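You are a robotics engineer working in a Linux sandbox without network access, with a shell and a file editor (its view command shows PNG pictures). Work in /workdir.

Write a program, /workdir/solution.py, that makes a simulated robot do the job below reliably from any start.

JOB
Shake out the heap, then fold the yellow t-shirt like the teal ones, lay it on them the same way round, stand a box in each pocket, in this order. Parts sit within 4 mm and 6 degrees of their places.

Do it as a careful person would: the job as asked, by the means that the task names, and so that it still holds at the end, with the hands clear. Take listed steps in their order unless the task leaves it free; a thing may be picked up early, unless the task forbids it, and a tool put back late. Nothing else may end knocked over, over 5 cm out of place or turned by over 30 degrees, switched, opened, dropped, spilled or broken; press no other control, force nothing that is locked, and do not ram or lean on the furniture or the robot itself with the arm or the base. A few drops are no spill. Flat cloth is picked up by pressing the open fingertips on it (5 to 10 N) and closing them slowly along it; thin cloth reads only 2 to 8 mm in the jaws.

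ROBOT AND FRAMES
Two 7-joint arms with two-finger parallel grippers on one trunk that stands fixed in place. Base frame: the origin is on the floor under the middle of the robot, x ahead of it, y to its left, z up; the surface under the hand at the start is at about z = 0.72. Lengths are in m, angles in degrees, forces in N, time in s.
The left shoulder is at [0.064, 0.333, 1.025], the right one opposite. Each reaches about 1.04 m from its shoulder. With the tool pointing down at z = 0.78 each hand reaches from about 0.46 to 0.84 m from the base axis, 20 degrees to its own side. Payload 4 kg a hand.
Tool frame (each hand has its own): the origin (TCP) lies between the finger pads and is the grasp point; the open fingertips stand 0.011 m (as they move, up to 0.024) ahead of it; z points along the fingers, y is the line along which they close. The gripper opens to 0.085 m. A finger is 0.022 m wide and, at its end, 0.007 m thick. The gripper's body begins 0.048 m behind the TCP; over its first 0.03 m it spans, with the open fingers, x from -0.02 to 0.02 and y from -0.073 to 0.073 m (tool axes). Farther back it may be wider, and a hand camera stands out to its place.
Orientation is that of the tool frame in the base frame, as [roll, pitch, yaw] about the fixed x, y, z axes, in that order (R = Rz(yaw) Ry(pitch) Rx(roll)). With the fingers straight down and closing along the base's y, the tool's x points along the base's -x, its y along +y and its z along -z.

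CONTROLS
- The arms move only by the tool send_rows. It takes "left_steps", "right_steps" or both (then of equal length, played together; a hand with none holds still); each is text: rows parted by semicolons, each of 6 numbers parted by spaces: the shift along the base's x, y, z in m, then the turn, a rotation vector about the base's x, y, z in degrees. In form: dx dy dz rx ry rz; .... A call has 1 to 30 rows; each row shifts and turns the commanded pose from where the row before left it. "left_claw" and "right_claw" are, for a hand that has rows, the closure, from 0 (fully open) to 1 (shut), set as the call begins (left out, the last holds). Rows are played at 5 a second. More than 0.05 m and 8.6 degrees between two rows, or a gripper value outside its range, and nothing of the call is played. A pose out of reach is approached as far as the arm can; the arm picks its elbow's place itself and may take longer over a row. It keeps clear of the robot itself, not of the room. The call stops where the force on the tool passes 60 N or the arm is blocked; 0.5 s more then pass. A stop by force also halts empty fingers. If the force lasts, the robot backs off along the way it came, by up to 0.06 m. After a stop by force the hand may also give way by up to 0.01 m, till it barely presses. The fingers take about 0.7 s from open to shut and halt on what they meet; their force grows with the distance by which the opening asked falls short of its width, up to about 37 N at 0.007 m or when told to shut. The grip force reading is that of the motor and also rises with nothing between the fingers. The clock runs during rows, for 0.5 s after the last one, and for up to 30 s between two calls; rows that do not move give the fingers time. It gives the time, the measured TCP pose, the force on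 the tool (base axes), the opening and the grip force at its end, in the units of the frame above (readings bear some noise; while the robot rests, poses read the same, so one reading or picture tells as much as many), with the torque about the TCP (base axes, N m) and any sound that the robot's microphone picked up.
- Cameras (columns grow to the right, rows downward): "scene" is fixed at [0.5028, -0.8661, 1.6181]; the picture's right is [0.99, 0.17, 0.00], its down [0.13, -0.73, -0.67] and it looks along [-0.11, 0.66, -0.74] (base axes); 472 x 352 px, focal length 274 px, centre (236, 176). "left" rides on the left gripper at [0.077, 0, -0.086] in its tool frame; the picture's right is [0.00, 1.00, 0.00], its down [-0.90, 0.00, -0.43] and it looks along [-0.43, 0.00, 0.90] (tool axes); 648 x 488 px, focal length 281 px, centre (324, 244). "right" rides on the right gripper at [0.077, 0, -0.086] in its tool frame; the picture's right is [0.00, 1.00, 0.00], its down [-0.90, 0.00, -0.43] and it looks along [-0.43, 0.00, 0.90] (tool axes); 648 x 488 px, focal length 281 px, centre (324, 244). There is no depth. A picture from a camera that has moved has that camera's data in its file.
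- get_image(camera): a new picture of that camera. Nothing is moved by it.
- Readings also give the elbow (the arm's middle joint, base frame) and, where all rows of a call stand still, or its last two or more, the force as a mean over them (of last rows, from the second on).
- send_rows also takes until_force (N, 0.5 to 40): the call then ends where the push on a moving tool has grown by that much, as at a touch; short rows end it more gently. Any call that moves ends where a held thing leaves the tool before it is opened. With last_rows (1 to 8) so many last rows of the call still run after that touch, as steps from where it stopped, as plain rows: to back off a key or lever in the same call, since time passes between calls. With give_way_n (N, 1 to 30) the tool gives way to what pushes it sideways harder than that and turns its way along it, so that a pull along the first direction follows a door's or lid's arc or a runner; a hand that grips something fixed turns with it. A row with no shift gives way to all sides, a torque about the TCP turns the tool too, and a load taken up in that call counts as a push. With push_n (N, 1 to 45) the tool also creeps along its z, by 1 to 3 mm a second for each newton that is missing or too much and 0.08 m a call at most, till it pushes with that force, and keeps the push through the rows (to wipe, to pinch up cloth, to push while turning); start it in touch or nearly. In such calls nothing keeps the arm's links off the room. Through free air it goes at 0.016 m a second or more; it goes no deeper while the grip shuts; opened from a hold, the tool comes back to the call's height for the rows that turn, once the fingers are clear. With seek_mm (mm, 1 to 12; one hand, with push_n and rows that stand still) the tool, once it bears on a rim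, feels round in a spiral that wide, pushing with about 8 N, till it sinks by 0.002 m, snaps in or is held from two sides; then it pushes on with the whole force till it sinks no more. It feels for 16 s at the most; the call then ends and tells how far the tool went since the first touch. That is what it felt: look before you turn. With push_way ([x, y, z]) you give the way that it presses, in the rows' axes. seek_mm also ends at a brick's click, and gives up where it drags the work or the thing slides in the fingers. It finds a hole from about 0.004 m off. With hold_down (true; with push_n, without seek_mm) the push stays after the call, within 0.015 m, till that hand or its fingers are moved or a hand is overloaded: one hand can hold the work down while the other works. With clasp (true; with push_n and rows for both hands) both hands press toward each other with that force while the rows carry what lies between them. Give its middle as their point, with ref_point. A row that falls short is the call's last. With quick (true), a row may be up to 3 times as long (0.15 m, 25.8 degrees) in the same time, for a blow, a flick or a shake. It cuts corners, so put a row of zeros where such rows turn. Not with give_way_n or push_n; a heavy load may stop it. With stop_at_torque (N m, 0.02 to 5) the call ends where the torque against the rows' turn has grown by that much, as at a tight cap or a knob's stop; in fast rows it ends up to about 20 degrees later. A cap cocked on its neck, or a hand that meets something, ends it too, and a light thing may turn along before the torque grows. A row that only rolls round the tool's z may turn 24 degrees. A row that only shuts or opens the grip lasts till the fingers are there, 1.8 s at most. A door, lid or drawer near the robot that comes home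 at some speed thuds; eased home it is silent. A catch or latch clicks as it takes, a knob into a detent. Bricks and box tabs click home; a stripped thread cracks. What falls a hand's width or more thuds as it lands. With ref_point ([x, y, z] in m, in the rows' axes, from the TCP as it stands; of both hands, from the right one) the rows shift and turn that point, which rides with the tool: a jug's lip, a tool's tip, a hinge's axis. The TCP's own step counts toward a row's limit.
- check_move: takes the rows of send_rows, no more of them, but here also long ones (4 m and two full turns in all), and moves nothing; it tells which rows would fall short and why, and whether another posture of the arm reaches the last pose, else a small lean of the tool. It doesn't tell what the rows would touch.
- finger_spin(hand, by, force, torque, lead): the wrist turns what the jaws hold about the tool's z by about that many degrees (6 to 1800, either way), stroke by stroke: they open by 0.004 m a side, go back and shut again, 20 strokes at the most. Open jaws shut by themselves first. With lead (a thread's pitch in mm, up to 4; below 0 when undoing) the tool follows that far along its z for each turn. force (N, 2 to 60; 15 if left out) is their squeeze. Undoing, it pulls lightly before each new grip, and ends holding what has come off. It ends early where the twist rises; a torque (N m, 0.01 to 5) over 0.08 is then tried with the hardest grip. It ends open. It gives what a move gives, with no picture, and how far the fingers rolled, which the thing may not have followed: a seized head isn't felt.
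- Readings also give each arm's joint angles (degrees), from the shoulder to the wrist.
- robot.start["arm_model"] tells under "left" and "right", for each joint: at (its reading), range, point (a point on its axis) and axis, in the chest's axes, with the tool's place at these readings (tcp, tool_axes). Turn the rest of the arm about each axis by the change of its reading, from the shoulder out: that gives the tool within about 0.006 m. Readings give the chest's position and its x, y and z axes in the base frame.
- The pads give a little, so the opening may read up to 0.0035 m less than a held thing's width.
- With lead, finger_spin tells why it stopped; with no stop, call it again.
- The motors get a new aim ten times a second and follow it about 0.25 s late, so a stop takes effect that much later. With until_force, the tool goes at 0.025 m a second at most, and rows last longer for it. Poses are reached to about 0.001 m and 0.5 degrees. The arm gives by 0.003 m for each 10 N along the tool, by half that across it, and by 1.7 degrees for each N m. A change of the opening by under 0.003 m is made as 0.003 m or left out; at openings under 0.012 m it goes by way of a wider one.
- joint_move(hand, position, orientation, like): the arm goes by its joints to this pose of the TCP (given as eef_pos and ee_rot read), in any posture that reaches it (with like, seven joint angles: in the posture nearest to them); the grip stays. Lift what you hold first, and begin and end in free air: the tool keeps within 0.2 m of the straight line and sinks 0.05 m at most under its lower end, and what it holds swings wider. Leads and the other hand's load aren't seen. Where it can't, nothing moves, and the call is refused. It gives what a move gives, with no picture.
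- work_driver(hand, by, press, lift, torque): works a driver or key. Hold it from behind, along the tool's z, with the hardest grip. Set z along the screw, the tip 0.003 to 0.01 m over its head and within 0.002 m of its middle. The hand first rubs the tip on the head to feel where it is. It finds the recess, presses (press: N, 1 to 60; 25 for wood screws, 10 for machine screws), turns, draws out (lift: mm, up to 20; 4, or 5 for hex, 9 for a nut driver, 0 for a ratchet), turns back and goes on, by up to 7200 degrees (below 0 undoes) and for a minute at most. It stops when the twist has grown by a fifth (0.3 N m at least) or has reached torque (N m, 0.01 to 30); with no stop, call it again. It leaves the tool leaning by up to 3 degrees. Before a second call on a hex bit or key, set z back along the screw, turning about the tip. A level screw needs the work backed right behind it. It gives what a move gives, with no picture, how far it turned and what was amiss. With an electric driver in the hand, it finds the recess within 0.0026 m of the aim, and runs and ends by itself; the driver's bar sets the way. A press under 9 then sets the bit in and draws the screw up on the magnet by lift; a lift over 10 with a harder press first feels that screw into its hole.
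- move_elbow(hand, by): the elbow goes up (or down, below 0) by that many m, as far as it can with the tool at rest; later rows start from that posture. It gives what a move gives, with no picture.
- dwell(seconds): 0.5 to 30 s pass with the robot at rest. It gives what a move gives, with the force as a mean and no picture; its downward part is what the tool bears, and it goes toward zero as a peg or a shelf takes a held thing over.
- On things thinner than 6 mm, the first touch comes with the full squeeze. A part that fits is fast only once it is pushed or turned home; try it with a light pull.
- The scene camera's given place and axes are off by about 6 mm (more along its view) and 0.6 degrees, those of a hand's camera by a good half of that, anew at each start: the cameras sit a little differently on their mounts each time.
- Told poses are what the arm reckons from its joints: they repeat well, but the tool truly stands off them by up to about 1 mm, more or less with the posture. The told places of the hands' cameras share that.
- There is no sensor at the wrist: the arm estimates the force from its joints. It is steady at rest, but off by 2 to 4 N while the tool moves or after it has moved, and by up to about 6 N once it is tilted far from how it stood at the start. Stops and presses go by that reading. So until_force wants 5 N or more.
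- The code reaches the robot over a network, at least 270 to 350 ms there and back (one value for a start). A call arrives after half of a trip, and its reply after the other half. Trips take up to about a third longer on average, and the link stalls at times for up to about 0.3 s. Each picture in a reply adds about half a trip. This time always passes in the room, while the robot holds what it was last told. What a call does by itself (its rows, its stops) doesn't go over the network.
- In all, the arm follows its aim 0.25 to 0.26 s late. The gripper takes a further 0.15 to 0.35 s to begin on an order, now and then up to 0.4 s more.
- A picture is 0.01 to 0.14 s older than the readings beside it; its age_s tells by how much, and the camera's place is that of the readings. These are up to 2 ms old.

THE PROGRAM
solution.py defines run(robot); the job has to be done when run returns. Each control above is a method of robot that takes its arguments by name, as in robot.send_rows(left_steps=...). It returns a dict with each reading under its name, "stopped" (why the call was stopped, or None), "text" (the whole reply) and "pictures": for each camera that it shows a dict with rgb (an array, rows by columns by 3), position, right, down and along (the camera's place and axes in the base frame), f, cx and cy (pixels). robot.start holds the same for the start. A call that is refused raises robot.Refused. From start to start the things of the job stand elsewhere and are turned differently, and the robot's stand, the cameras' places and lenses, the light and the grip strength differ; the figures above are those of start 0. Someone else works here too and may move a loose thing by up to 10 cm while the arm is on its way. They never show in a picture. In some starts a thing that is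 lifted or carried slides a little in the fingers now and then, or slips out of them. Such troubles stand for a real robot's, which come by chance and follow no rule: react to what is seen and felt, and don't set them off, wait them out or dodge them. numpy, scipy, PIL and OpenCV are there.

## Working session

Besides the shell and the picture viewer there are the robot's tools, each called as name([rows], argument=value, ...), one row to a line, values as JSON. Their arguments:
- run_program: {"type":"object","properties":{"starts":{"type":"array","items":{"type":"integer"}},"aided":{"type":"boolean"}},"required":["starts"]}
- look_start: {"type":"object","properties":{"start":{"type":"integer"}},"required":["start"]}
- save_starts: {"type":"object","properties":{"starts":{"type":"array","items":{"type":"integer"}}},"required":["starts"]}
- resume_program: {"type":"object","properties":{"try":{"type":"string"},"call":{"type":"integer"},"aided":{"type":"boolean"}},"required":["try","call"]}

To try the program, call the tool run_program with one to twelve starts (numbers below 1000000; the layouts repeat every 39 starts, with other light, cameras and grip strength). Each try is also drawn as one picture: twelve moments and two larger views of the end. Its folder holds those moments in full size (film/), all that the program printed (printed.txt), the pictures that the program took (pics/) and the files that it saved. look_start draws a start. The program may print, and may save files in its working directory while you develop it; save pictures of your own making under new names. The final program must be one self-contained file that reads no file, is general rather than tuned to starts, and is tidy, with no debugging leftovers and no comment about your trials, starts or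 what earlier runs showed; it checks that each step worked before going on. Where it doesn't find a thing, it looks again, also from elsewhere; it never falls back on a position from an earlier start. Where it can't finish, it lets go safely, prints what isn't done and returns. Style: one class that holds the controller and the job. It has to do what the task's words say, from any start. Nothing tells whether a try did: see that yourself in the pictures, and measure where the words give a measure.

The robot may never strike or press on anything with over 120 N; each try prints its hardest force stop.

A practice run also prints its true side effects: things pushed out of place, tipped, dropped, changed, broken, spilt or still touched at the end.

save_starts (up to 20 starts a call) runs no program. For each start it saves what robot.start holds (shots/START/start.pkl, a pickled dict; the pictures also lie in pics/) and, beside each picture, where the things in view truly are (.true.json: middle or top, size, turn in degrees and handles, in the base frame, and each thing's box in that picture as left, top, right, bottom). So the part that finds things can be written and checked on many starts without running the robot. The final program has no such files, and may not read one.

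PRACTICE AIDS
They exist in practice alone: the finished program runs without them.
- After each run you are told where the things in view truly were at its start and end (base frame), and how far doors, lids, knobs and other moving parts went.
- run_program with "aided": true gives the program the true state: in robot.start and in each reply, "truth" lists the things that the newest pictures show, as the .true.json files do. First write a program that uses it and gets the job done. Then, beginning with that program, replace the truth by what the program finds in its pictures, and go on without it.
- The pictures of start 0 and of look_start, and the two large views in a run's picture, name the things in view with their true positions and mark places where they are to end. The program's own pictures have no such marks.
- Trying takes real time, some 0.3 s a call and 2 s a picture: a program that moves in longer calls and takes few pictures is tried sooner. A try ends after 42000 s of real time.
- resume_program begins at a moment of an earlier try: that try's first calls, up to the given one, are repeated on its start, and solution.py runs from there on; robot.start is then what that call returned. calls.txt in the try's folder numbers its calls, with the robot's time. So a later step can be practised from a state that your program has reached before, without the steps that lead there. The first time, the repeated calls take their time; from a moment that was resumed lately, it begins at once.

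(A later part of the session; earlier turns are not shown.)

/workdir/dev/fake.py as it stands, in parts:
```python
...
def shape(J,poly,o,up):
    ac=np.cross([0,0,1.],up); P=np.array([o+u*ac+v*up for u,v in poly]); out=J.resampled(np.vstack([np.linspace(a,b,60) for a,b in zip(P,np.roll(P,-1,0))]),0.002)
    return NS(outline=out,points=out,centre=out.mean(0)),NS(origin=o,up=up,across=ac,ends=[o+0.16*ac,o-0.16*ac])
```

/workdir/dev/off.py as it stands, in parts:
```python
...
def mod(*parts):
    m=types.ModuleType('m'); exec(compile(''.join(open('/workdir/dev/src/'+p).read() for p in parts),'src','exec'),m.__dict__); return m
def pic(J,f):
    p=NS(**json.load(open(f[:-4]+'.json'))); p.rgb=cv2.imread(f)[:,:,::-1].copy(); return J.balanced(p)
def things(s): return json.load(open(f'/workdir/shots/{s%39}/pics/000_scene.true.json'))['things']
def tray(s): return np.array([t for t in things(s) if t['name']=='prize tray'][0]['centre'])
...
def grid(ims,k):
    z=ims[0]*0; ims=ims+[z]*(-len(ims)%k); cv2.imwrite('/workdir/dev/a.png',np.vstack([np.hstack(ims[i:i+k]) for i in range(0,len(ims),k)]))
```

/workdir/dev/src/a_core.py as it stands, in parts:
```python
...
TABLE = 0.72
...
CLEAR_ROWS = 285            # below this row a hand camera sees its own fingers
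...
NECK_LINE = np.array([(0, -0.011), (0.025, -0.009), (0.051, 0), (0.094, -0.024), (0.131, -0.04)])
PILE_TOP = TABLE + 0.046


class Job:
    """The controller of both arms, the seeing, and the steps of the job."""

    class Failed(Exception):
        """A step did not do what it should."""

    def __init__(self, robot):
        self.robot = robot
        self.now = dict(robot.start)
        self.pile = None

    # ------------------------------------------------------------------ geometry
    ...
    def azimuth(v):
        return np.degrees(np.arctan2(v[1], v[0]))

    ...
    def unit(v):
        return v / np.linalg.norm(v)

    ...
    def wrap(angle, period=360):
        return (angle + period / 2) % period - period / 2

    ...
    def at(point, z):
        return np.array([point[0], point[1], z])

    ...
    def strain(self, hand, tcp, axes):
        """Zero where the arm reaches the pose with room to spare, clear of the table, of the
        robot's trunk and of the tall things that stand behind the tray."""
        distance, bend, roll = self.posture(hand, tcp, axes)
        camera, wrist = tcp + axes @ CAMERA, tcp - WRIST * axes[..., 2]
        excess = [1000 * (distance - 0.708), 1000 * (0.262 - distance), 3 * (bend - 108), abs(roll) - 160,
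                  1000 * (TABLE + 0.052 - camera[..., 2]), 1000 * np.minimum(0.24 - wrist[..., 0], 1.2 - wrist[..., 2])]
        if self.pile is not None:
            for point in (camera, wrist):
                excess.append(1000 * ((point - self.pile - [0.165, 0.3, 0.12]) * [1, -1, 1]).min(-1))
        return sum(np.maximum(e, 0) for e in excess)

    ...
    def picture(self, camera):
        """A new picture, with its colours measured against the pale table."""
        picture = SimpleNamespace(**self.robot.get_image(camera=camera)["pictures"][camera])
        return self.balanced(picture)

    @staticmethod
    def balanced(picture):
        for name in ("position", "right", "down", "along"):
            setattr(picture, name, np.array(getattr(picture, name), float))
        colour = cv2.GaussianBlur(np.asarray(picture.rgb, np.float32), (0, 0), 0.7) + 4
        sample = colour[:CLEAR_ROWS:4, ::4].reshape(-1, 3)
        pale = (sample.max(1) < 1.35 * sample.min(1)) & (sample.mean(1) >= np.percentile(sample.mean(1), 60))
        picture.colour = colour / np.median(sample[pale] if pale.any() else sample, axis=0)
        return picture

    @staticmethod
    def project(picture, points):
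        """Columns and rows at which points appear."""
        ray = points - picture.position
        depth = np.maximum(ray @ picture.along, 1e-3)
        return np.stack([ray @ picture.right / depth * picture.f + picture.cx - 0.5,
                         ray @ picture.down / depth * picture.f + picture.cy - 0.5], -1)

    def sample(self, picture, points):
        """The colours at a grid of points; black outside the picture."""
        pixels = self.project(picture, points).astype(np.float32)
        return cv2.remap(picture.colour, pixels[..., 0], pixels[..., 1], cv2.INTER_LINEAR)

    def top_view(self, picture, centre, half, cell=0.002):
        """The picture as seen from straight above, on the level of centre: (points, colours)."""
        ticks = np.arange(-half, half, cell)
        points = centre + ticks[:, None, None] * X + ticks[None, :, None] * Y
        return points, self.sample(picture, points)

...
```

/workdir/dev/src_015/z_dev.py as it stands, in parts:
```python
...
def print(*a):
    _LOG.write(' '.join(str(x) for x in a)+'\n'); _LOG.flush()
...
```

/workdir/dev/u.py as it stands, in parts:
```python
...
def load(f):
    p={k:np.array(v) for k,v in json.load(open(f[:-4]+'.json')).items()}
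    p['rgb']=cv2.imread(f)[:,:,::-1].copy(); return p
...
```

```bash
cd /workdir/dev; cat src/z_dev.py src/x2.py mk.sh v.py seq.py off.py; ls /workdir /workdir/dev
```

```text
import time
_LOG=open('log.txt','w')
def print(*a):
    _LOG.write(' '.join(str(x) for x in a)+'\n'); _LOG.flush()
KEYS={(-0.047, 0.536): 0, (0.01, 0.445): 1, (0.2, 0.506): 2, (0.042, 0.401): 3, (0.012, 0.524): 4, (0.072, 0.533): 5, (-0.071, 0.522): 6, (-0.01, 0.455): 7, (0.005, 0.472): 8, (0.039, 0.489): 9, (0.009, 0.47): 10, (0.063, 0.451): 11, (0.074, 0.523): 12, (0.065, 0.47): 13, (-0.041, 0.434): 14, (0.039, 0.44): 15, (-0.017, 0.471): 16, (0.019, 0.491): 17, (-0.008, 0.472): 18, (0.05, 0.449): 19, (0.041, 0.488): 20, (-0.079, 0.208): 21, (-0.003, 0.499): 22, (0.087, 0.497): 23, (0.002, 0.47): 24, (0.026, 0.421): 25, (-0.032, 0.334): 26, (0.015, 0.464): 27, (0.08, 0.499): 28, (0.066, 0.458): 29, (-0.003, 0.545): 30, (-0.051, 0.468): 31, (0.115, 0.452): 32, (0.021, 0.519): 33, (0.071, 0.527): 34, (0.058, 0.494): 35, (0.021, 0.497): 36, (-0.029, 0.523): 37, (0.0, 0.448): 38}
class Spy:
    def __init__(s,r): s.r=r; s.start=r.start; s.Refused=r.Refused; s.n=0; s.truth=r.start.get('truth')
    def __getattr__(s,k):
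        def f(**a):
            s.n+=1; o=getattr(s.r,k)(**a)
            if k=='get_image':
                s.truth=o.get('truth'); T=[t for t in s.truth or [] if t['name'].startswith('yellow')]
                print('  #%d pic'%s.n,a['camera'],*([ 'open',T[0]['lies_open'],'top',T[0]['top_z'],'neck',T[0]['neck'],'own',T[0]['own_corners']] if T else []))
            else:
                odd=[q[:60] for q in o if 'out of reach' in q or 'short' in q]
                if odd or o['stopped']: print('  #%d !!'%s.n,odd,(o['stopped'] or '')[:150],*[np.round(o[h+'_joint angles']).astype(int).tolist() for h in HANDS])
            return o
        return f
class Dev(Job):
    def note(s,tag):
        o=s.now; print('#%d t=%.0f'%(s.robot.n,o['time']),tag,*['| %s %s F%s gap %.4f j%s'%(h[0],np.round(s.pose(h)*[1e3,1e3,1e3,1,1,1]).astype(int).tolist(),np.round(o[h+'_wrist_force']).astype(int).tolist(),o[h+'_finger_gap'],np.round(o[h+'_joint angles'][2::2]+o[h+'_joint angles'][5:6]).astype(int).tolist()) for h in HANDS if o[h+'_finger_gap']<0.07])
def which(o): return min(KEYS.items(),key=lambda kv:abs(kv[0][0]-o['left_eef_pos'][1])+abs(kv[0][1]-o['right_eef_pos'][0]))[1]
def resumed(robot,tx,ty,**v):
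    j=Dev(Spy(robot)); j.v=v; j.pile=np.array([tx+0.052,ty+0.003,PILE_TOP]); front=j.pile[0]-0.255
    j.near=float(np.clip(0.31,front+0.005,front+0.04)); j.area=np.array([j.near+BODY_LENGTH/2,j.pile[1]+0.45,TABLE]); return j
def run(robot):
    j=resumed(robot,0.51,-0.33,over=-1,hs=0.02,crease=1,w=(.06,.024))
    j.lay_down()
    sh=j.see_shirt(); j.draw_by_shoulders(sh,j.find_neck(sh)); sh=j.see_shirt()
    j.lay_on_pile(*j.fold(sh,j.find_hem(sh)))
#!/bin/bash
cd /workdir/dev/src; cat "$@" > /workdir/solution.py; python3 -m py_compile /workdir/solution.py
from off import *
# v.py run : all pictures of a (resumed) run; hand pictures as top views, scene pictures cropped
d=glob.glob(f'../runs/{sys.argv[1]}_start*')[0]; s=int(d.split('start')[1]); t=tray(s); J=mod('a_core.py').Job(NS(start={})); ims=[]
res=float(sys.argv[2]) if len(sys.argv)>2 else 0.0016
for f in sorted(glob.glob(d+'/pics/*.png'))[int(sys.argv[3]) if len(sys.argv)>3 else 0:]:
    if f.split('/')[-1].startswith('000'): continue
    p=pic(J,f); n=int(round(0.6/res))
    if 'scene' in f or p.position[2]<1.0:
        c=J.project(p,np.array([t[0]+0.05,t[1]+0.3,0.8])) if 'scene' in f else np.array([324,244]); r=90 if 'scene' in f else 240
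        im=cv2.resize(cv2.getRectSubPix(p.rgb[:,:,::-1].copy(),(2*r,2*r),(float(c[0]),float(c[1]))),(n,n),interpolation=cv2.INTER_CUBIC)
    elif 'right' in f: im=cv2.resize(canvas(J,p,[t[0]+0.057,t[1],0.775],0.17,res/2)[0],(n,n))
    else: im=cv2.resize(canvas(J,p,[t[0]+0.03,t[1]+0.45,0.722],0.3,res)[0],(n,n))
    cv2.putText(im,f.split('/')[-1][:-4],(2,12),0,0.45,(0,0,200),1); ims.append(im)
grid(ims,min(len(ims),5))
from off import *
# seq.py run starts [first] [count] [res] [cam]
n=sys.argv[1]; S=sys.argv[2].split(','); k0=int(sys.argv[3]) if len(sys.argv)>3 else 1; k=int(sys.argv[4]) if len(sys.argv)>4 else 9
res=float(sys.argv[5]) if len(sys.argv)>5 else 0.003; cam=sys.argv[6] if len(sys.argv)>6 else 'left'
J=mod('a_core.py').Job(NS(start={})); ims=[]
for s in S:
    t=tray(int(s)); r=[]
    fs=sorted(glob.glob(f'../runs/{n}_start{s}/pics/*{cam}.png'))
    for f in (fs[k0:k0+k] if k0>=0 else fs[k0:][:k]):
        p=pic(J,f); sh=J.patch(p,J.is_yellow,np.array([t[0]+0.05,t[1]+0.5,0.722]),0.7)
        c=sh.centre if sh and (sh.area<0.055) else [t[0]+0.05,t[1]+0.44,0.722]
        im,px=canvas(J,p,c,0.31,res); cv2.putText(im,s+' #'+f.split('/')[-1][:3],(2,12),0,0.45,(0,0,200),1); r.append(im)
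    ims+=r+[r[0]*0]*(k-len(r))
grid(ims,k)
import sys,types,json,glob,cv2,numpy as np
from types import SimpleNamespace as NS
def mod(*parts):
    m=types.ModuleType('m'); exec(compile(''.join(open('/workdir/dev/src/'+p).read() for p in parts),'src','exec'),m.__dict__); return m
def pic(J,f):
    p=NS(**json.load(open(f[:-4]+'.json'))); p.rgb=cv2.imread(f)[:,:,::-1].copy(); return J.balanced(p)
def things(s): return json.load(open(f'/workdir/shots/{s%39}/pics/000_scene.true.json'))['things']
def tray(s): return np.array([t for t in things(s) if t['name']=='prize tray'][0]['centre'])
def canvas(J,p,c,half=0.3,res=0.002):
    pts,col=J.top_view(p,np.array(c,float),half,res); im=np.clip(col*200,0,255).astype('u1')[::-1,::-1,::-1].copy(); n=im.shape[0]
    return im,lambda q:(int(round(n-1-(q[1]-c[1]+half)/res)),int(round(n-1-(q[0]-c[0]+half)/res)))
def grid(ims,k):
    z=ims[0]*0; ims=ims+[z]*(-len(ims)%k); cv2.imwrite('/workdir/dev/a.png',np.vstack([np.hstack(ims[i:i+k]) for i in range(0,len(ims),k)]))
/workdir:
__pycache__
dev
pics
runs
shots
solution.py
start0

/workdir/dev:
a.png
b.png
e1.py
e2.py
e3.py
e4.py
e5.py
fake.py
lib.py
m_left_0.png
m_left_12.png
m_left_24.png
m_left_36.png
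m_right_0.png
m_right_12.png
m_right_24.png
m_right_36.png
m_scene_0.png
m_scene_12.png
m_scene_24.png
m_scene_36.png
mk.sh
mont.py
n1.py
n2.py
n3.py
n4.py
off.py
ortho.py
rel.py
seq.py
sheet.py
shirts.pkl
src
src_010
src_015
t1.py
t2.py
tops.py
u.py
v.py
```

```bash
cd /workdir; ls runs | tr '\n' ' '; ls runs/009_start5/pics; python3 -c "
import json
for t in json.load(open('shots/5/pics/000_scene.true.json'))['things']: print(t)
d=json.load(open('shots/5/pics/000_scene.true.json')); print({k:v for k,v in d.items() if k!='things'})"
```

```text
002_start1 004_start3 005_start3 006_start13 006_start3 006_start8 007_start14 007_start27 007_start28 007_start3 007_start38 007_start8 007_start9 008_start0 008_start14 008_start25 008_start27 008_start28 008_start3 008_start35 008_start38 008_start8 008_start9 009_start10 009_start12 009_start21 009_start24 009_start5 009_start7 010_start0 010_start13 010_start14 010_start20 010_start25 010_start27 010_start28 010_start3 010_start35 010_start38 010_start8 010_start9 011_start11 011_start13 011_start14 011_start2 011_start21 011_start25 011_start27 011_start28 011_start3 011_start6 011_start8 011_start9 012_start14 013_start14 014_start14 015_start14 000_left.json
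000_left.png
000_right.json
000_right.png
000_scene.json
000_scene.png
003_left.json
003_left.png
006_right.json
006_right.png
008_left.json
008_left.png
012_right.json
012_right.png
015_right.json
015_right.png
019_right.json
019_right.png
030_scene.json
030_scene.png
038_scene.json
038_scene.png
047_scene.json
047_scene.png
055_scene.json
055_scene.png
{'name': 'yellow t-shirt', 'centre': [0.831, 0.514, 0.752], 'corners': [[0.958, 0.525, 0.728], [0.903, 0.596, 0.722], [0.715, 0.476, 0.723], [0.753, 0.432, 0.724]], 'top_z': 0.831, 'own_corners': [[0.812, 0.437, 0.721], [0.826, 0.509, 0.721], [0.94, 0.532, 0.721], [0.741, 0.485, 0.721]], 'lies_open': 0.21, 'neck': [0.878, 0.588, 0.725], 'box': [137, 277, 232, 352]}
{'name': 'wafer cube box', 'centre': [0.408, -0.51, 0.757], 'size': [0.048, 0.034, 0.062], 'yaw': 65.0, 'tilt': 0, 'foot_top_z': [0.726, 0.788], 'box': [186, 82, 194, 99]}
{'name': 'wafer cube box', 'centre': [0.493, -0.485, 0.757], 'size': [0.048, 0.034, 0.062], 'yaw': 15.0, 'tilt': 0, 'foot_top_z': [0.726, 0.788], 'box': [167, 88, 182, 106]}
{'name': 'wafer cube box', 'centre': [0.558, -0.494, 0.757], 'size': [0.048, 0.034, 0.062], 'yaw': -80.0, 'tilt': 0, 'foot_top_z': [0.726, 0.788], 'box': [153, 90, 167, 108]}
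{'name': 'wafer cube box', 'centre': [0.623, -0.485, 0.757], 'size': [0.048, 0.034, 0.062], 'yaw': -84.0, 'tilt': 0, 'foot_top_z': [0.726, 0.788], 'box': [140, 94, 153, 113]}
{'name': 'wafer cube box', 'centre': [0.723, -0.572, 0.737], 'size': [0.048, 0.034, 0.062], 'yaw': 21.0, 'tilt': 90, 'foot_top_z': [0.72, 0.754], 'box': [110, 97, 128, 112]}
{'name': 'cubes board', 'centre': [0.552, -0.495, 0.723], 'size': [0.1, 0.34, 0.006], 'yaw': -82.0, 'tilt': 0, 'foot_top_z': [0.72, 0.726], 'box': [122, 93, 200, 121]}
{'name': 'left full carton flap', 'centre': [0.634, -0.805, 1.122], 'handles': [[0.631, -0.787, 1.085]], 'moves': 'turns', 'axis': [-1.0, -0.08, 0.0], 'pivot': [0.635, -0.832, 1.17], 'now': 243.0, 'shut_open': [0.0, 190.0], 'box': [77, 0, 139, 13]}
{'name': 'folded teal t-shirt', 'centre': [0.617, -0.278, 0.755], 'size': [0.189, 0.229, 0.021], 'yaw': -90.0, 'tilt': 0, 'foot_top_z': [0.745, 0.766], 'box': [133, 109, 196, 143]}
{'name': 'strawberry wafer multipack', 'centre': [0.901, -0.506, 0.977], 'size': [0.187, 0.065, 0.088], 'yaw': 87.0, 'tilt': 0, 'foot_top_z': [0.933, 1.021], 'box': [50, 45, 63, 60]}
{'name': 'prize tray', 'centre': [0.56, -0.28, 0.733], 'size': [0.25, 0.39, 0.026], 'yaw': -90.0, 'tilt': 0, 'foot_top_z': [0.72, 0.746], 'box': [122, 100, 235, 158]}
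{'name': 'folded teal t-shirt', 'centre': [0.62, -0.282, 0.734], 'size': [0.189, 0.229, 0.021], 'yaw': -90.0, 'tilt': 0, 'foot_top_z': [0.722, 0.746], 'box': [134, 129, 196, 147]}
{'name': 'pandan wafer multipack', 'centre': [0.888, -0.721, 0.889], 'size': [0.187, 0.065, 0.088], 'yaw': 87.0, 'tilt': 0, 'foot_top_z': [0.845, 0.933]}
{'name': 'near empty carton flap', 'centre': [0.879, -0.185, 1.004], 'handles': [[0.846, -0.17, 0.983]], 'moves': 'turns', 'axis': [0.03, -1.0, 0.0], 'pivot': [0.916, -0.168, 1.024], 'now': 212.0, 'shut_open': [0.0, 190.0], 'box': [60, 73, 100, 105]}
{'name': 'strawberry wafer multipack', 'centre': [0.967, -0.508, 0.977], 'size': [0.187, 0.065, 0.088], 'yaw': 87.0, 'tilt': 0, 'foot_top_z': [0.933, 1.021], 'box': [29, 46, 50, 63]}
{'time_s': 0.0}
```

View /workdir/start0/pics/000_right.png

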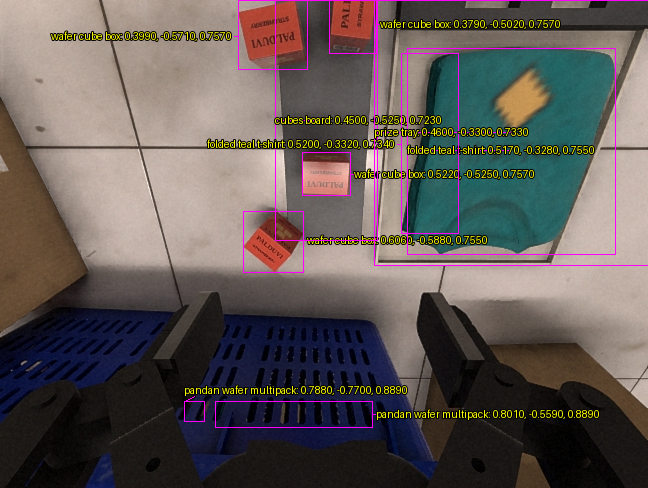

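```bash
cd /workdir/dev; python3 -c "
import cv2,numpy as np,glob,json
ims=[]
for s in (5,24):
  fs=sorted(glob.glob(f'../runs/009_start{s}/pics/*right.png'))[2:5]
  for f in fs:
    ims.append(cv2.imread(f)); j=json.load(open(f[:-4]+'.json')); print(f,j['position'],j['along'],j['f'],j['cx'],j['cy'])
cv2.imwrite('a.png',np.vstack([np.hstack(ims[:3]),np.hstack(ims[3:])]))"
```

```text
../runs/009_start5/pics/012_right.png [0.5258, -0.2796, 1.0958] [-0.127, 0.0001, -0.9919] 281.1 324.0 244.0
../runs/009_start5/pics/015_right.png [0.4061, -0.2809, 0.9662] [-0.1324, -0.0006, -0.9912] 281.1 324.0 244.0
../runs/009_start5/pics/019_right.png [0.4847, -0.4998, 1.1151] [-0.1331, -0.0005, -0.9911] 281.1 324.0 244.0
../runs/009_start24/pics/012_right.png [0.5267, -0.3801, 1.0957] [-0.1242, -0.0015, -0.9923] 281.1 324.0 244.0
../runs/009_start24/pics/016_right.png [0.4061, -0.3807, 0.9669] [-0.1264, -0.0002, -0.992] 281.1 324.0 244.0
../runs/009_start24/pics/019_right.png [0.4853, -0.6005, 1.1143] [-0.1363, -0.0007, -0.9907] 281.1 324.0 244.0
```

View /workdir/dev/a.png

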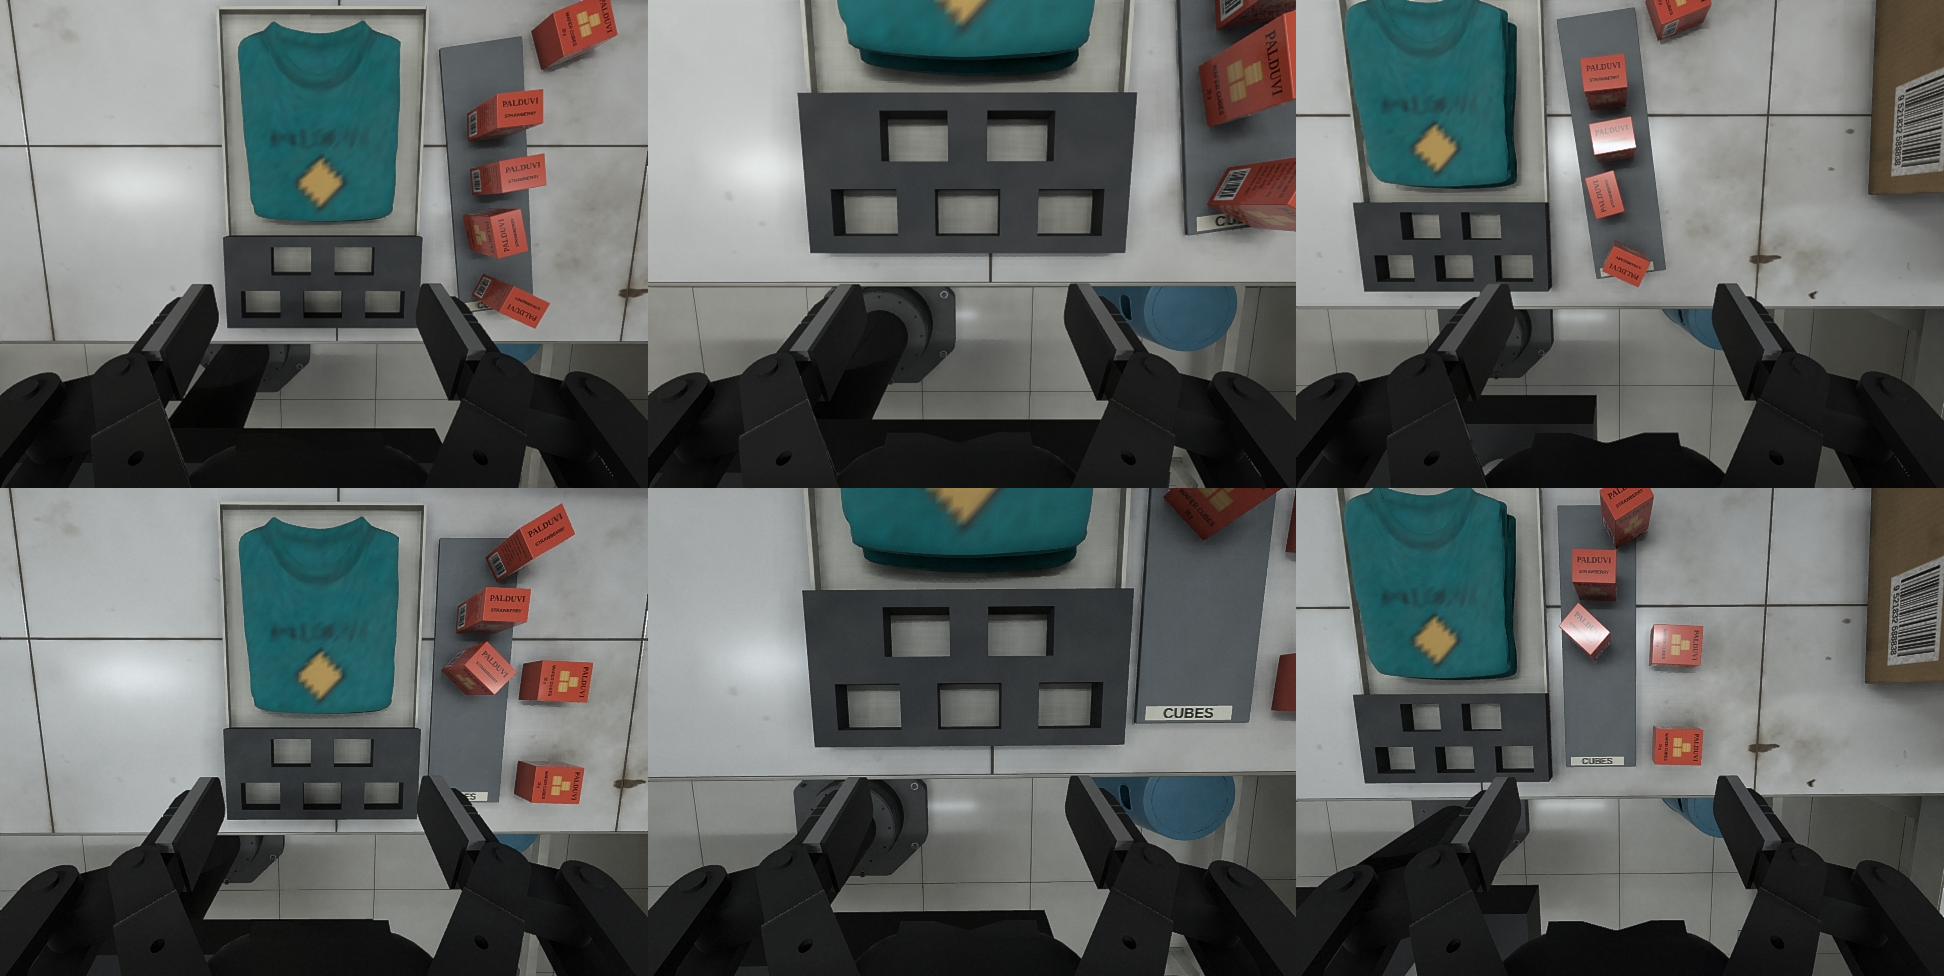

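```bash
cd /workdir/dev; cat > p1.py <<'E'
from off import *
from scipy.optimize import least_squares
from scipy import ndimage
J=mod('a_core.py').Job(NS(start={}))
# params: top z, floor z, half x, half y, near x, far x, pitch, far pitch, ox, oy
def edges(q,t,cam):
    zt,zf,hx,hy,xn,xf,pn,pf,oy=q; P=[];N=[]
    for (x,y) in [(xn,-pn),(xn,0),(xn,pn),(xf,-pf),(xf,pf)]:
        c=np.array([t[0]+x,t[1]+y+oy,0])
        for n,h,l in (((1,0,0),hx,hy),((-1,0,0),hx,hy),((0,1,0),hy,hx),((0,-1,0),hy,hx)):
            n=np.array(n,float); a=np.cross([0,0,1],n); e=c+n*h
            z=zt if (cam-e)@n>0 else zf
            for s in (-.2,0,.2): P.append(e+a*l*s+[0,0,z]); N.append(n)
    return np.array(P),np.array(N)
for s in (5,7,24,21,10,12):
    t=tray(s); fs=sorted(glob.glob(f'../runs/009_start{s}/pics/*right.png'))[3:5]; ps=[pic(J,f) for f in fs]
    q=np.array([0.75,0.724,0.02,0.027,-0.165,-0.105,0.078,0.04,0])
    for R in (8,5,3,3):
        obs=[]
        for p in ps:
            P,N=edges(q,t,p.position); u=J.project(p,P); n=J.project(p,P+N*1e-3)-u; n/=np.linalg.norm(n,axis=1,keepdims=True)
            k=np.arange(-R,R+.01,.25); pts=(u[:,None]+n[:,None]*k[None,:,None]).astype('f4')
            g=cv2.remap(p.colour.mean(2),pts[...,0],pts[...,1],cv2.INTER_LINEAR); d=-np.gradient(ndimage.gaussian_filter1d(g,2,axis=1),axis=1)
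            obs.append((u+n*k[d.argmax(1)][:,None],n))
        f=lambda q:np.concatenate([((J.project(p,edges(q,t,p.position)[0])-o)*n).sum(1) for p,(o,n) in zip(ps,obs)])
        r=least_squares(f,q,loss='soft_l1',f_scale=.5,x_scale=1e-3); q=r.x
    print(s,q.round(4),np.median(abs(r.fun)).round(2),p.f)
E
python3 p1.py
python3 -c "
import cv2,numpy as np,glob
def c(s,k,x,y,r=60): 
    f=sorted(glob.glob(f'../runs/009_start{s}/pics/*right.png'))[k]; return cv2.resize(cv2.getRectSubPix(cv2.imread(f),(2*r,2*r),(x,y)),(360,360),interpolation=cv2.INTER_CUBIC)
cv2.imwrite('a.png',np.hstack([c(24,4,380,157,40),c(24,4,380,258,40),c(5,3,590,75),c(5,3,590,200),c(24,2,520,60)]))
from off import *
for s in range(39): print(s,[(round(t['tilt']),round(t['foot_top_z'][1]-t['foot_top_z'][0],3)) for t in things(s) if t['name']=='wafer cube box' and t['tilt']>0],len([t for t in things(s) if t['name']=='wafer cube box']),end='; ')
"
```

```text
5 [ 0.7453  0.7237  0.016   0.0255 -0.161  -0.1038  0.0804  0.0402  0.0025] 0.22 281.1
7 [ 0.7568  0.7388  0.0168  0.0247 -0.1613 -0.1065  0.0795  0.0396 -0.0008] 0.45 281.1
24 [ 0.7439  0.7246  0.0175  0.0249 -0.1631 -0.1058  0.0796  0.0398  0.0014] 0.49 281.1
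21 [ 0.7414  0.7229  0.0176  0.0247 -0.168  -0.1118  0.079   0.0395 -0.0008] 0.27 281.1
10 [ 0.7451  0.7247  0.0159  0.0251 -0.1628 -0.1059  0.08    0.04   -0.0008] 0.24 281.1
12 [ 0.7487  0.7286  0.0158  0.025  -0.1671 -0.1103  0.0794  0.0397  0.0024] 0.26 281.1
0 [(9, 0.071)] 5; 1 [(11, 0.072)] 5; 2 [] 5; 3 [(10, 0.071)] 5; 4 [] 5; 5 [(90, 0.034)] 5; 6 [] 5; 7 [(11, 0.071), (90, 0.034), (9, 0.07)] 5; 8 [(10, 0.071)] 5; 9 [] 5; 10 [(90, 0.034)] 5; 11 [] 5; 12 [(90, 0.034)] 5; 13 [(90, 0.034)] 5; 14 [] 5; 15 [(11, 0.072)] 5; 16 [(10, 0.07), (12, 0.071)] 5; 17 [(13, 0.072)] 5; 18 [(90, 0.034)] 5; 19 [] 5; 20 [(10, 0.071), (9, 0.071)] 5; 21 [(90, 0.034)] 5; 22 [] 5; 23 [] 5; 24 [(90, 0.034), (90, 0.034)] 5; 25 [] 5; 26 [(9, 0.07), (11, 0.072), (10, 0.07)] 5; 27 [(14, 0.068)] 5; 28 [] 5; 29 [(11, 0.071)] 5; 30 [(90, 0.034)] 5; 31 [] 5; 32 [(11, 0.072)] 5; 33 [(10, 0.071)] 5; 34 [(90, 0.034), (11, 0.072)] 5; 35 [(11, 0.07)] 5; 36 [(11, 0.072)] 5; 37 [] 5; 38 [(8, 0.07), (12, 0.071)] 5; 
```

View /workdir/dev/a.png

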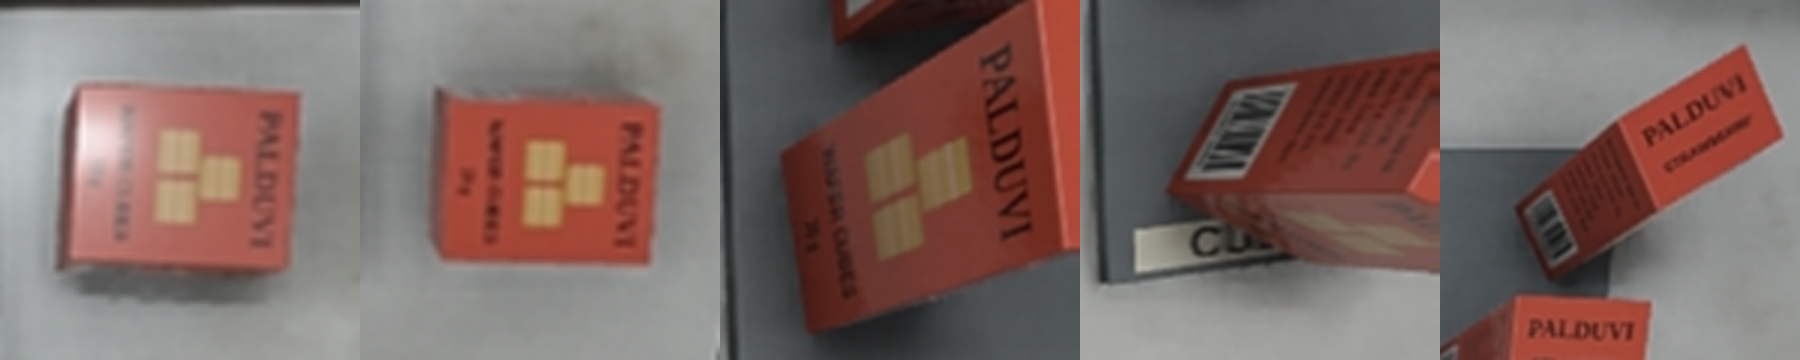

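```bash
cd /workdir/dev; python3 - <<'E'
import re
p='src/a_core.py'; s=open(p).read()
s=s.replace('''from scipy import ndimage
''','''from scipy import ndimage
from scipy.optimize import least_squares
''')
s=s.replace('''PILE_TOP = TABLE + 0.046
''','''PILE_TOP = TABLE + 0.046

# The boxes (width, depth, height) and the block of pockets (across it, toward the pile)
BOX = np.array([0.048, 0.034, 0.062])
POCKET = np.array([0.051, 0.037, 0])
POCKETS = np.array([(0.04, 0.057, 0), (-0.04, 0.057, 0), (0.08, 0, 0), (0, 0, 0), (-0.08, 0, 0)])
POCKET_FLOOR, POCKET_RIM = TABLE + 0.004, TABLE + 0.026
''')
s=s.replace('''        self.pile = None
''','''        self.pile = self.block = None
        self.mount = {"left": np.zeros(6), "right": np.zeros(6), "scene": np.zeros(6)}
''')
s=s.replace('''        return self.balanced(picture)
''','''        return self.remounted(self.balanced(picture), self.mount[camera])
''')
s=s.replace('''        picture.colour = colour / np.median(sample[pale] if pale.any() else sample, axis=0)
        return picture
''','''        picture.colour = colour / np.median(sample[pale] if pale.any() else sample, axis=0)
        red, green, blue = cv2.split(picture.colour)
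        picture.brightness, picture.redness = green, np.maximum(red - green - 0.5 * abs(green - blue), 0)
        return picture

    @staticmethod
    def remounted(picture, change):
        """The picture with its camera shifted (m) and turned (rad) in its own axes."""
        axes = np.c_[picture.right, picture.down, picture.along]
        moved = SimpleNamespace(**vars(picture))
        moved.position = picture.position + axes @ change[:3]
        moved.right, moved.down, moved.along = (axes @ Rotation.from_rotvec(change[3:]).as_matrix()).T
        return moved
''')
s=s.replace('''                excess.append(1000 * ((point - self.pile - [0.165, 0.3, 0.12]) * [1, -1, 1]).min(-1))
''','''                excess.append(1000 * ((point - self.pile - [0.165, 0.3, 0.06]) * [1, -1, 1]).min(-1))
                excess.append(1000 * (self.pile[1] - 0.44 - point[..., 1]))
''')
s=s.replace("robot's trunk and of the tall things that stand behind the tray","robot's trunk and of the tall things that stand behind the tray and to its right")
open(p,'w').write(s)
E
cat > src/c_see.py <<'E'

    # ------------------------------------------------------------------ measuring pockets and boxes

    @staticmethod
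    def read(image, pixels):
        """A one-channel image's values at any array of pixels."""
        return ndimage.map_coordinates(image, [pixels[..., 1], pixels[..., 0]], order=1, mode="nearest")

    @staticmethod
    def in_view(picture, pixels, rows=CLEAR_ROWS):
        return (pixels.min(-1) > 2) & (pixels[..., 0] < 2 * picture.cx - 3) & (pixels[..., 1] < rows)

    def edge_pixels(self, picture, points, along, inside):
        """Where points on edges appear, and the ways across these edges, away from inside."""
        pixels = self.project(picture, points)
        normals = (self.project(picture, points + 0.001 * along) - pixels)[..., ::-1] * [1, -1]
        normals *= np.sign(((pixels - self.project(picture, inside)) * normals).sum(-1, keepdims=True))
        return pixels, normals / (np.linalg.norm(normals, axis=-1, keepdims=True) + 1e-9)

    def fit_edges(self, pictures, shade, model, spread, reaches):
        """Changes a model, by about `spread` at most, till its edges lie where a shade of the pictures
        falls off. Returns the change, and the share of the edges that were found in their places."""
        change, share = np.zeros(len(spread)), 0.0
        for reach in reaches:
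            steps, found = np.arange(-reach, reach + 0.1, 0.25), []
            for picture in pictures:
                pixels, normals, used = model(change, picture)
                values = self.read(getattr(picture, shade), pixels[:, None] + steps[:, None] * normals[:, None])
                fall = -4 * ndimage.gaussian_filter1d(values, 2, order=1, mode="nearest")
                peak = np.argmax(fall * (1 - 0.5 * (steps / reach) ** 2), axis=1)
                found.append((pixels + steps[peak, None] * normals, normals, used, used & (fall.max(1) > 0.03)))

            def misses(c):
                return np.concatenate([((model(c, picture)[0] - pixels) * normals).sum(1)[clear]
                                       for picture, (pixels, normals, _, clear) in zip(pictures, found)])

            change = least_squares(lambda c: np.r_[misses(c), 0.5 * c / spread], change, x_scale=spread,
                                   loss="cauchy", f_scale=reach / 3, max_nfev=15).x
            share = (abs(misses(change)) < 1).sum() / max(sum(used.sum() for _, _, used, _ in found), 1)
        return change, share

    def pockets(self, block):
        """The middles of the pockets' floors. A block is x, y and yaw."""
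        return self.at(block, POCKET_FLOOR) + POCKETS @ self.upright(block[2]).T

    @staticmethod
    def upright(yaw):
        return Rotation.from_euler("z", yaw, degrees=True).as_matrix()

    def floor_edges(self, picture, block, empty):
        """The edges of what shows of the empty pockets' pale floors: a rim, or the foot of a wall."""
        axes = self.upright(block[2])
        outward = np.repeat([X, -X, Y, -Y], 5, axis=0)
        along = np.cross(Z, outward)
        ring = (outward / 2 + along * np.tile(np.linspace(-0.24, 0.24, 5), 4)[:, None]) * POCKET @ axes.T
        middles = self.pockets(block)[empty, None]
        overhung = ((picture.position - middles - ring) * (outward @ axes.T)).sum(-1, keepdims=True) > 0
        middles = middles + overhung * (POCKET_RIM - POCKET_FLOOR) * Z
        pixels, normals = (a.reshape(-1, 2) for a in self.edge_pixels(picture, middles + ring, along @ axes.T, middles))
        return pixels, normals, self.in_view(picture, pixels)

    def find_block(self, picture, near, yaw):
        """The block's rough place: where its pockets are pale, or hold boxes, and all round them is dark."""
        points, colour = self.top_view(picture, self.at(near, POCKET_RIM), 0.25)
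        pale = np.minimum(ndimage.uniform_filter(colour[..., 0], 4), 0.9)
        ring = np.array([X, -X, Y, -Y, X + Y, X - Y, Y - X, -X - Y]) * (POCKET / 2 + [0.01, 0.006, 0])

        def under(offsets):
            return np.mean([np.roll(pale, -np.round(o[:2] / 0.002).astype(int), (0, 1)) for o in offsets], axis=0)

        options = []
        for turned in yaw + np.arange(-15, 16, 3.0):
            middles = POCKETS @ self.upright(turned).T
            score = under(middles) - under((middles[:, None] + ring @ self.upright(turned).T).reshape(-1, 3))
            options.append((score.max(), np.r_[points.reshape(-1, 3)[score.argmax(), :2], turned]))
        score, block = max(options, key=lambda option: option[0])
        return block if score > 0.15 else None

    def box_edges(self, picture, centre, axes, rows=CLEAR_ROWS):
        """Points on the edges of a box, or of many, and which of them lie on its outline."""
        sides = np.array([np.roll([0, a, b], k) for k in range(3) for a in (1, -1) for b in (1, -1)]).repeat(5, 0)
        along = 1.0 - abs(sides)
        points = (sides / 2 + along * np.tile(np.linspace(-0.4, 0.4, 5), 12)[:, None]) * BOX
        centre, turned = centre[..., None, :], np.swapaxes(axes, -1, -2)
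        facing = ((picture.position - centre) @ axes * sides > BOX / 2).sum(-1)
        pixels, normals = self.edge_pixels(picture, centre + points @ turned, along @ turned, centre)
        return pixels, normals, (facing == 1) & self.in_view(picture, pixels, rows)

    def refit_box(self, pictures, box, spread, reaches=(6, 4, 2, 2), rows=CLEAR_ROWS):
        """The box moved onto its outline in the pictures; spread is in m and degrees, in its own axes."""
        def moved(change):
            return (box.centre + box.axes @ change[:3],
                    box.axes @ Rotation.from_rotvec(change[3:], degrees=True).as_matrix())

        change, share = self.fit_edges(pictures, "redness", lambda c, p: self.box_edges(p, *moved(c), rows),
                                       np.array(spread, float), reaches)
        centre, axes = moved(change)
        return SimpleNamespace(centre=centre, axes=axes, share=share)

    def resting(self, yaws):
        """The axes of a box that stands, lies on its back or lies on its side, at each yaw."""
        rests = Rotation.from_rotvec([0 * X, 90 * X, 90 * Y], degrees=True).as_matrix()
        return np.array([self.upright(yaw) @ rest for rest in rests for yaw in yaws])

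    def find_box(self, pictures, foot):
        """The box whose outline fits the pictures best near a point on the surface, or None."""
        ticks = np.arange(-0.021, 0.022, 0.003)
        places = foot + 0.003 * Z + (ticks[:, None, None] * X + ticks[:, None] * Y).reshape(-1, 3)
        masks = [ndimage.gaussian_filter(ndimage.binary_fill_holes(p.redness > 0.1).astype(np.float32), 1)
                 for p in pictures]
        guesses = []
        for axes in self.resting(range(0, 180, 12)):
            centres, score = places + abs(axes[2]) @ BOX / 2 * Z, 0
            for picture, mask in zip(pictures, masks):
                pixels, normals, used = self.box_edges(picture, centres, axes)
                step = 2 * self.read(mask, pixels - 3 * normals) - self.read(mask, pixels + 3 * normals)
                score = score + (step * used).sum(1) / np.maximum(used.sum(1), 20)
            guesses.append((score.max(), SimpleNamespace(centre=centres[score.argmax()], axes=axes)))
        guesses.sort(key=lambda guess: -guess[0])
        box = max((self.refit_box(pictures, guess, [0.005] * 3 + [6] * 3) for _, guess in guesses[:5]),
                  key=lambda box: box.share)
        if self.top_sign(pictures, box) < (0 if box.axes[2, 2] < 0.7 else -0.5):
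            box.axes = box.axes * [1, -1, -1]
        return box if box.share > 0.5 else None

    def top_sign(self, pictures, box):
        """Above zero where the print is the right way up: the stack of wafers on a broad face
        narrows upward, and the barcode on a narrow face is at the bottom."""
        marks = {0: [(0, u, v) for u in (-0.005, 0, 0.005) for v in (-0.022, -0.019)],
                 1: [(u, 0, v) for u, v in ((-0.01, -0.007), (-0.01, -0.004), (0.01, -0.007), (0.01, -0.004),
                                            (-0.003, 0.012), (0.003, 0.012))]}
        signs = []
        for picture in pictures:
            view = self.unit(picture.position - box.centre) @ box.axes
            k = int(abs(view[1]) > abs(view[0]))
            face = np.array(marks[k]) + np.sign(view[k]) * BOX[k] / 2 * np.eye(3)[k]
            pale, plain = (self.read(picture.redness, self.project(picture, box.centre + face * flip @ box.axes.T)).mean()
                           for flip in ([1, 1, 1], [1, 1, -1]))
            signs.append((plain - pale) / (plain + pale + 0.1) * (abs(view[k]) > 0.3))
        return np.mean(signs)

    def orange(self, pictures, points):
        """Which points are orange in every picture that shows them, glare aside."""
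        seen, orange, other = np.zeros((3,) + points.shape[:-1])
        for picture in pictures:
            pixels = self.project(picture, points)
            shown = self.in_view(picture, pixels)
            red = self.read(ndimage.binary_fill_holes(picture.redness > 0.1).astype(np.float32), pixels) > 0.5
            orange += shown & red
            other += shown & ~red & (self.read(picture.brightness, pixels) < 1.2)
        return (orange > 0) & (other == 0)
E
sed -i 's/seen, orange, other = np.zeros((3,)/orange, other = np.zeros((2,)/' src/c_see.py
cat > p2.py <<'E'
from off import *
from scipy import ndimage
import time
M=mod('a_core.py','c_see.py'); J=M.Job(NS(start={})); ims=[]
for s in (5,7,24,21,10,12):
    t=tray(s); fs=sorted(glob.glob(f'../runs/009_start{s}/pics/*right.png'))[2:5]; ps=[pic(J,f) for f in fs]
    t0=time.time(); b=J.find_block(ps[1],t-[0.1,0,0],-90)
    ch,sh=J.fit_edges(ps,'brightness',lambda c,p:J.floor_edges(J.remounted(p,c[3:]),b+c[:3],np.ones(5,bool)),np.array([.005,.005,3]+[.003]*3+[.006]*3),(8,5,3,2))
    print(s,'block',(b+ch[:3]-[t[0],t[1],0]).round(4),ch[3:].round(4),round(sh,2),round(time.time()-t0,1))
    ps=[J.remounted(p,ch[3:]) for p in (ps[0],ps[2])]
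    pts,_=J.top_view(ps[0],np.array([t[0],t[1]-.2,.742]),.3); m=J.orange(ps,pts); d=ndimage.distance_transform_edt(m)*.002
    T=[q for q in things(s) if q['name']=='wafer cube box']; im=ps[1].rgb[:,:,::-1].copy()
    while d.max()>0.011:
        c=pts.reshape(-1,3)[ndimage.gaussian_filter(d,2).argmax()]; d[np.linalg.norm(pts-c,axis=-1)<.032]=0
        t0=time.time(); bx=J.find_box(ps,J.at(c,.72)); q=min(T,key=lambda q:np.linalg.norm(q['centre']-c))
        if bx is None: print('   none',(c-q['centre']).round(3)); continue
        print('   ',((bx.centre-q['centre'])*1e3).round(1),'yaw',round(J.wrap(J.azimuth(bx.axes[:,0])-q['yaw'],180)),'tilt',round(np.degrees(np.arccos(bx.axes[2,2]))),q['tilt'],'share',round(bx.share,2),'top',round(J.top_sign(ps,bx),2),round(time.time()-t0,1))
        u,n,k=J.box_edges(ps[1],bx.centre,bx.axes)
        for v in u[k]: im[int(round(v[1])),int(round(v[0]))]=(255,0,0)
        cv2.circle(im,tuple(J.project(ps[1],bx.centre+.031*bx.axes[:,2]).round().astype(int).tolist()),2,(0,255,0),-1)
    ims.append(cv2.resize(im[:300,220:480],None,fx=1.2,fy=1.2))
grid(ims,6)
E
python3 p2.py
```

```text
5 block [-1.59100e-01  2.50000e-03 -8.99477e+01] [ 0.0002 -0.0004  0.0007 -0.0029 -0.0015  0.002 ] 0.93 0.2
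    [ 3.6  2.2 -3.4] yaw -1 tilt 1 0 share 1.0 top 0.3 0.8
    [ 6.6  2.4 -0.6] yaw 3 tilt 92 90 share 0.88 top 0.3 0.9
    [ 4.6  2.5 -0.5] yaw 0 tilt 0 0 share 0.93 top 0.4 0.9
    [3.2 2.3 0. ] yaw 0 tilt 2 0 share 0.97 top 0.13 0.8
    [ 6.6  2.3 -0.7] yaw 3 tilt 92 90 share 0.88 top 0.3 0.9
    [4.  2.6 0. ] yaw 0 tilt 0 0 share 0.88 top 0.33 0.8
7 block [-1.60300e-01 -3.90000e-03 -8.99606e+01] [ 0.001  -0.0013  0.0098  0.0045  0.0074 -0.0028] 0.92 0.2
    [ 3.4 -3.8 -0.7] yaw 0 tilt 91 90 share 1.0 top 0.5 1.0
    [ 3.3 -3.4 -0.4] yaw 1 tilt 1 0 share 0.97 top 0.44 0.7
    [ 2.8 -4.  -0.6] yaw -1 tilt 1 0 share 1.0 top 0.35 0.7
    [ 3.9 -4.  -0.5] yaw -2 tilt 10 9 share 0.78 top 0.51 1.0
24 block [ -0.1621  -0.     -90.0774] [-0.     -0.0001 -0.0024 -0.002   0.0044  0.0091] 0.97 0.2
    [-0.1 -1.6 -1.5] yaw -1 tilt 87 90 share 0.95 top 0.38 1.0
    [ 1.4 -1.4 -1.8] yaw 2 tilt 88 90 share 1.0 top 0.41 0.9
    [ 1.2  0.1 -0. ] yaw 1 tilt 1 0 share 0.92 top 0.11 0.8
    [ 1.4 -0.7 -1.4] yaw 1 tilt 1 0 share 0.92 top 0.44 0.8
    [ 1.1 -0.3 -0.7] yaw 0 tilt 0 0 share 0.93 top 0.39 0.8
21 block [-1.6680e-01 -2.0000e-03 -9.0078e+01] [-0.0007  0.0007 -0.0063  0.0043  0.0074 -0.0021] 0.92 0.2
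    [-5.7 -5.   0.3] yaw -52 tilt 104 90 share 0.94 top 0.1 1.0
    [-3.4 -2.4 -1.1] yaw 0 tilt 0 0 share 0.97 top 0.4 0.8
    [-8.8  1.5 -2.4] yaw -3 tilt 11 0 share 0.9 top 0.23 1.0
    [-3.2 -2.4 -0.9] yaw 1 tilt 2 0 share 0.95 top 0.33 0.8
    [-4.5 -1.3  0.6] yaw -2 tilt 1 0 share 0.95 top 0.33 0.9
10 block [-1.60200e-01 -2.00000e-04 -8.99847e+01] [ 0.      0.0006  0.0001  0.0045 -0.0014 -0.0046] 0.93 0.2
    [ 4.1 -0.5 -0.2] yaw -1 tilt 88 90 share 0.94 top 0.43 0.9
    [3.2 0.4 0.6] yaw 0 tilt 1 0 share 0.85 top 0.4 0.9
    [ 3.3 -0.1  0.1] yaw 0 tilt 1 0 share 0.94 top 0.32 0.8
    [-1.   3.3 -4. ] yaw -5 tilt 4 0 share 1.0 top -0.0 0.8
    [ 3.3 -0.   0.5] yaw 0 tilt 2 0 share 0.92 top 0.33 0.8
    [-2.1  2.5  8.3] yaw 23 tilt 91 90 share 0.71 top 0.15 0.9
12 block [-1.85000e-01  5.82000e-02 -8.67628e+01] [ 0.0005  0.0006 -0.0509  0.1352  0.0134 -0.0627] 0.54 0.3
    [-22.6   5.9 -25.6] yaw -69 tilt 94 0 share 0.77 top 0.36 1.0
   none [ 0.082 -0.023  0.005]
```

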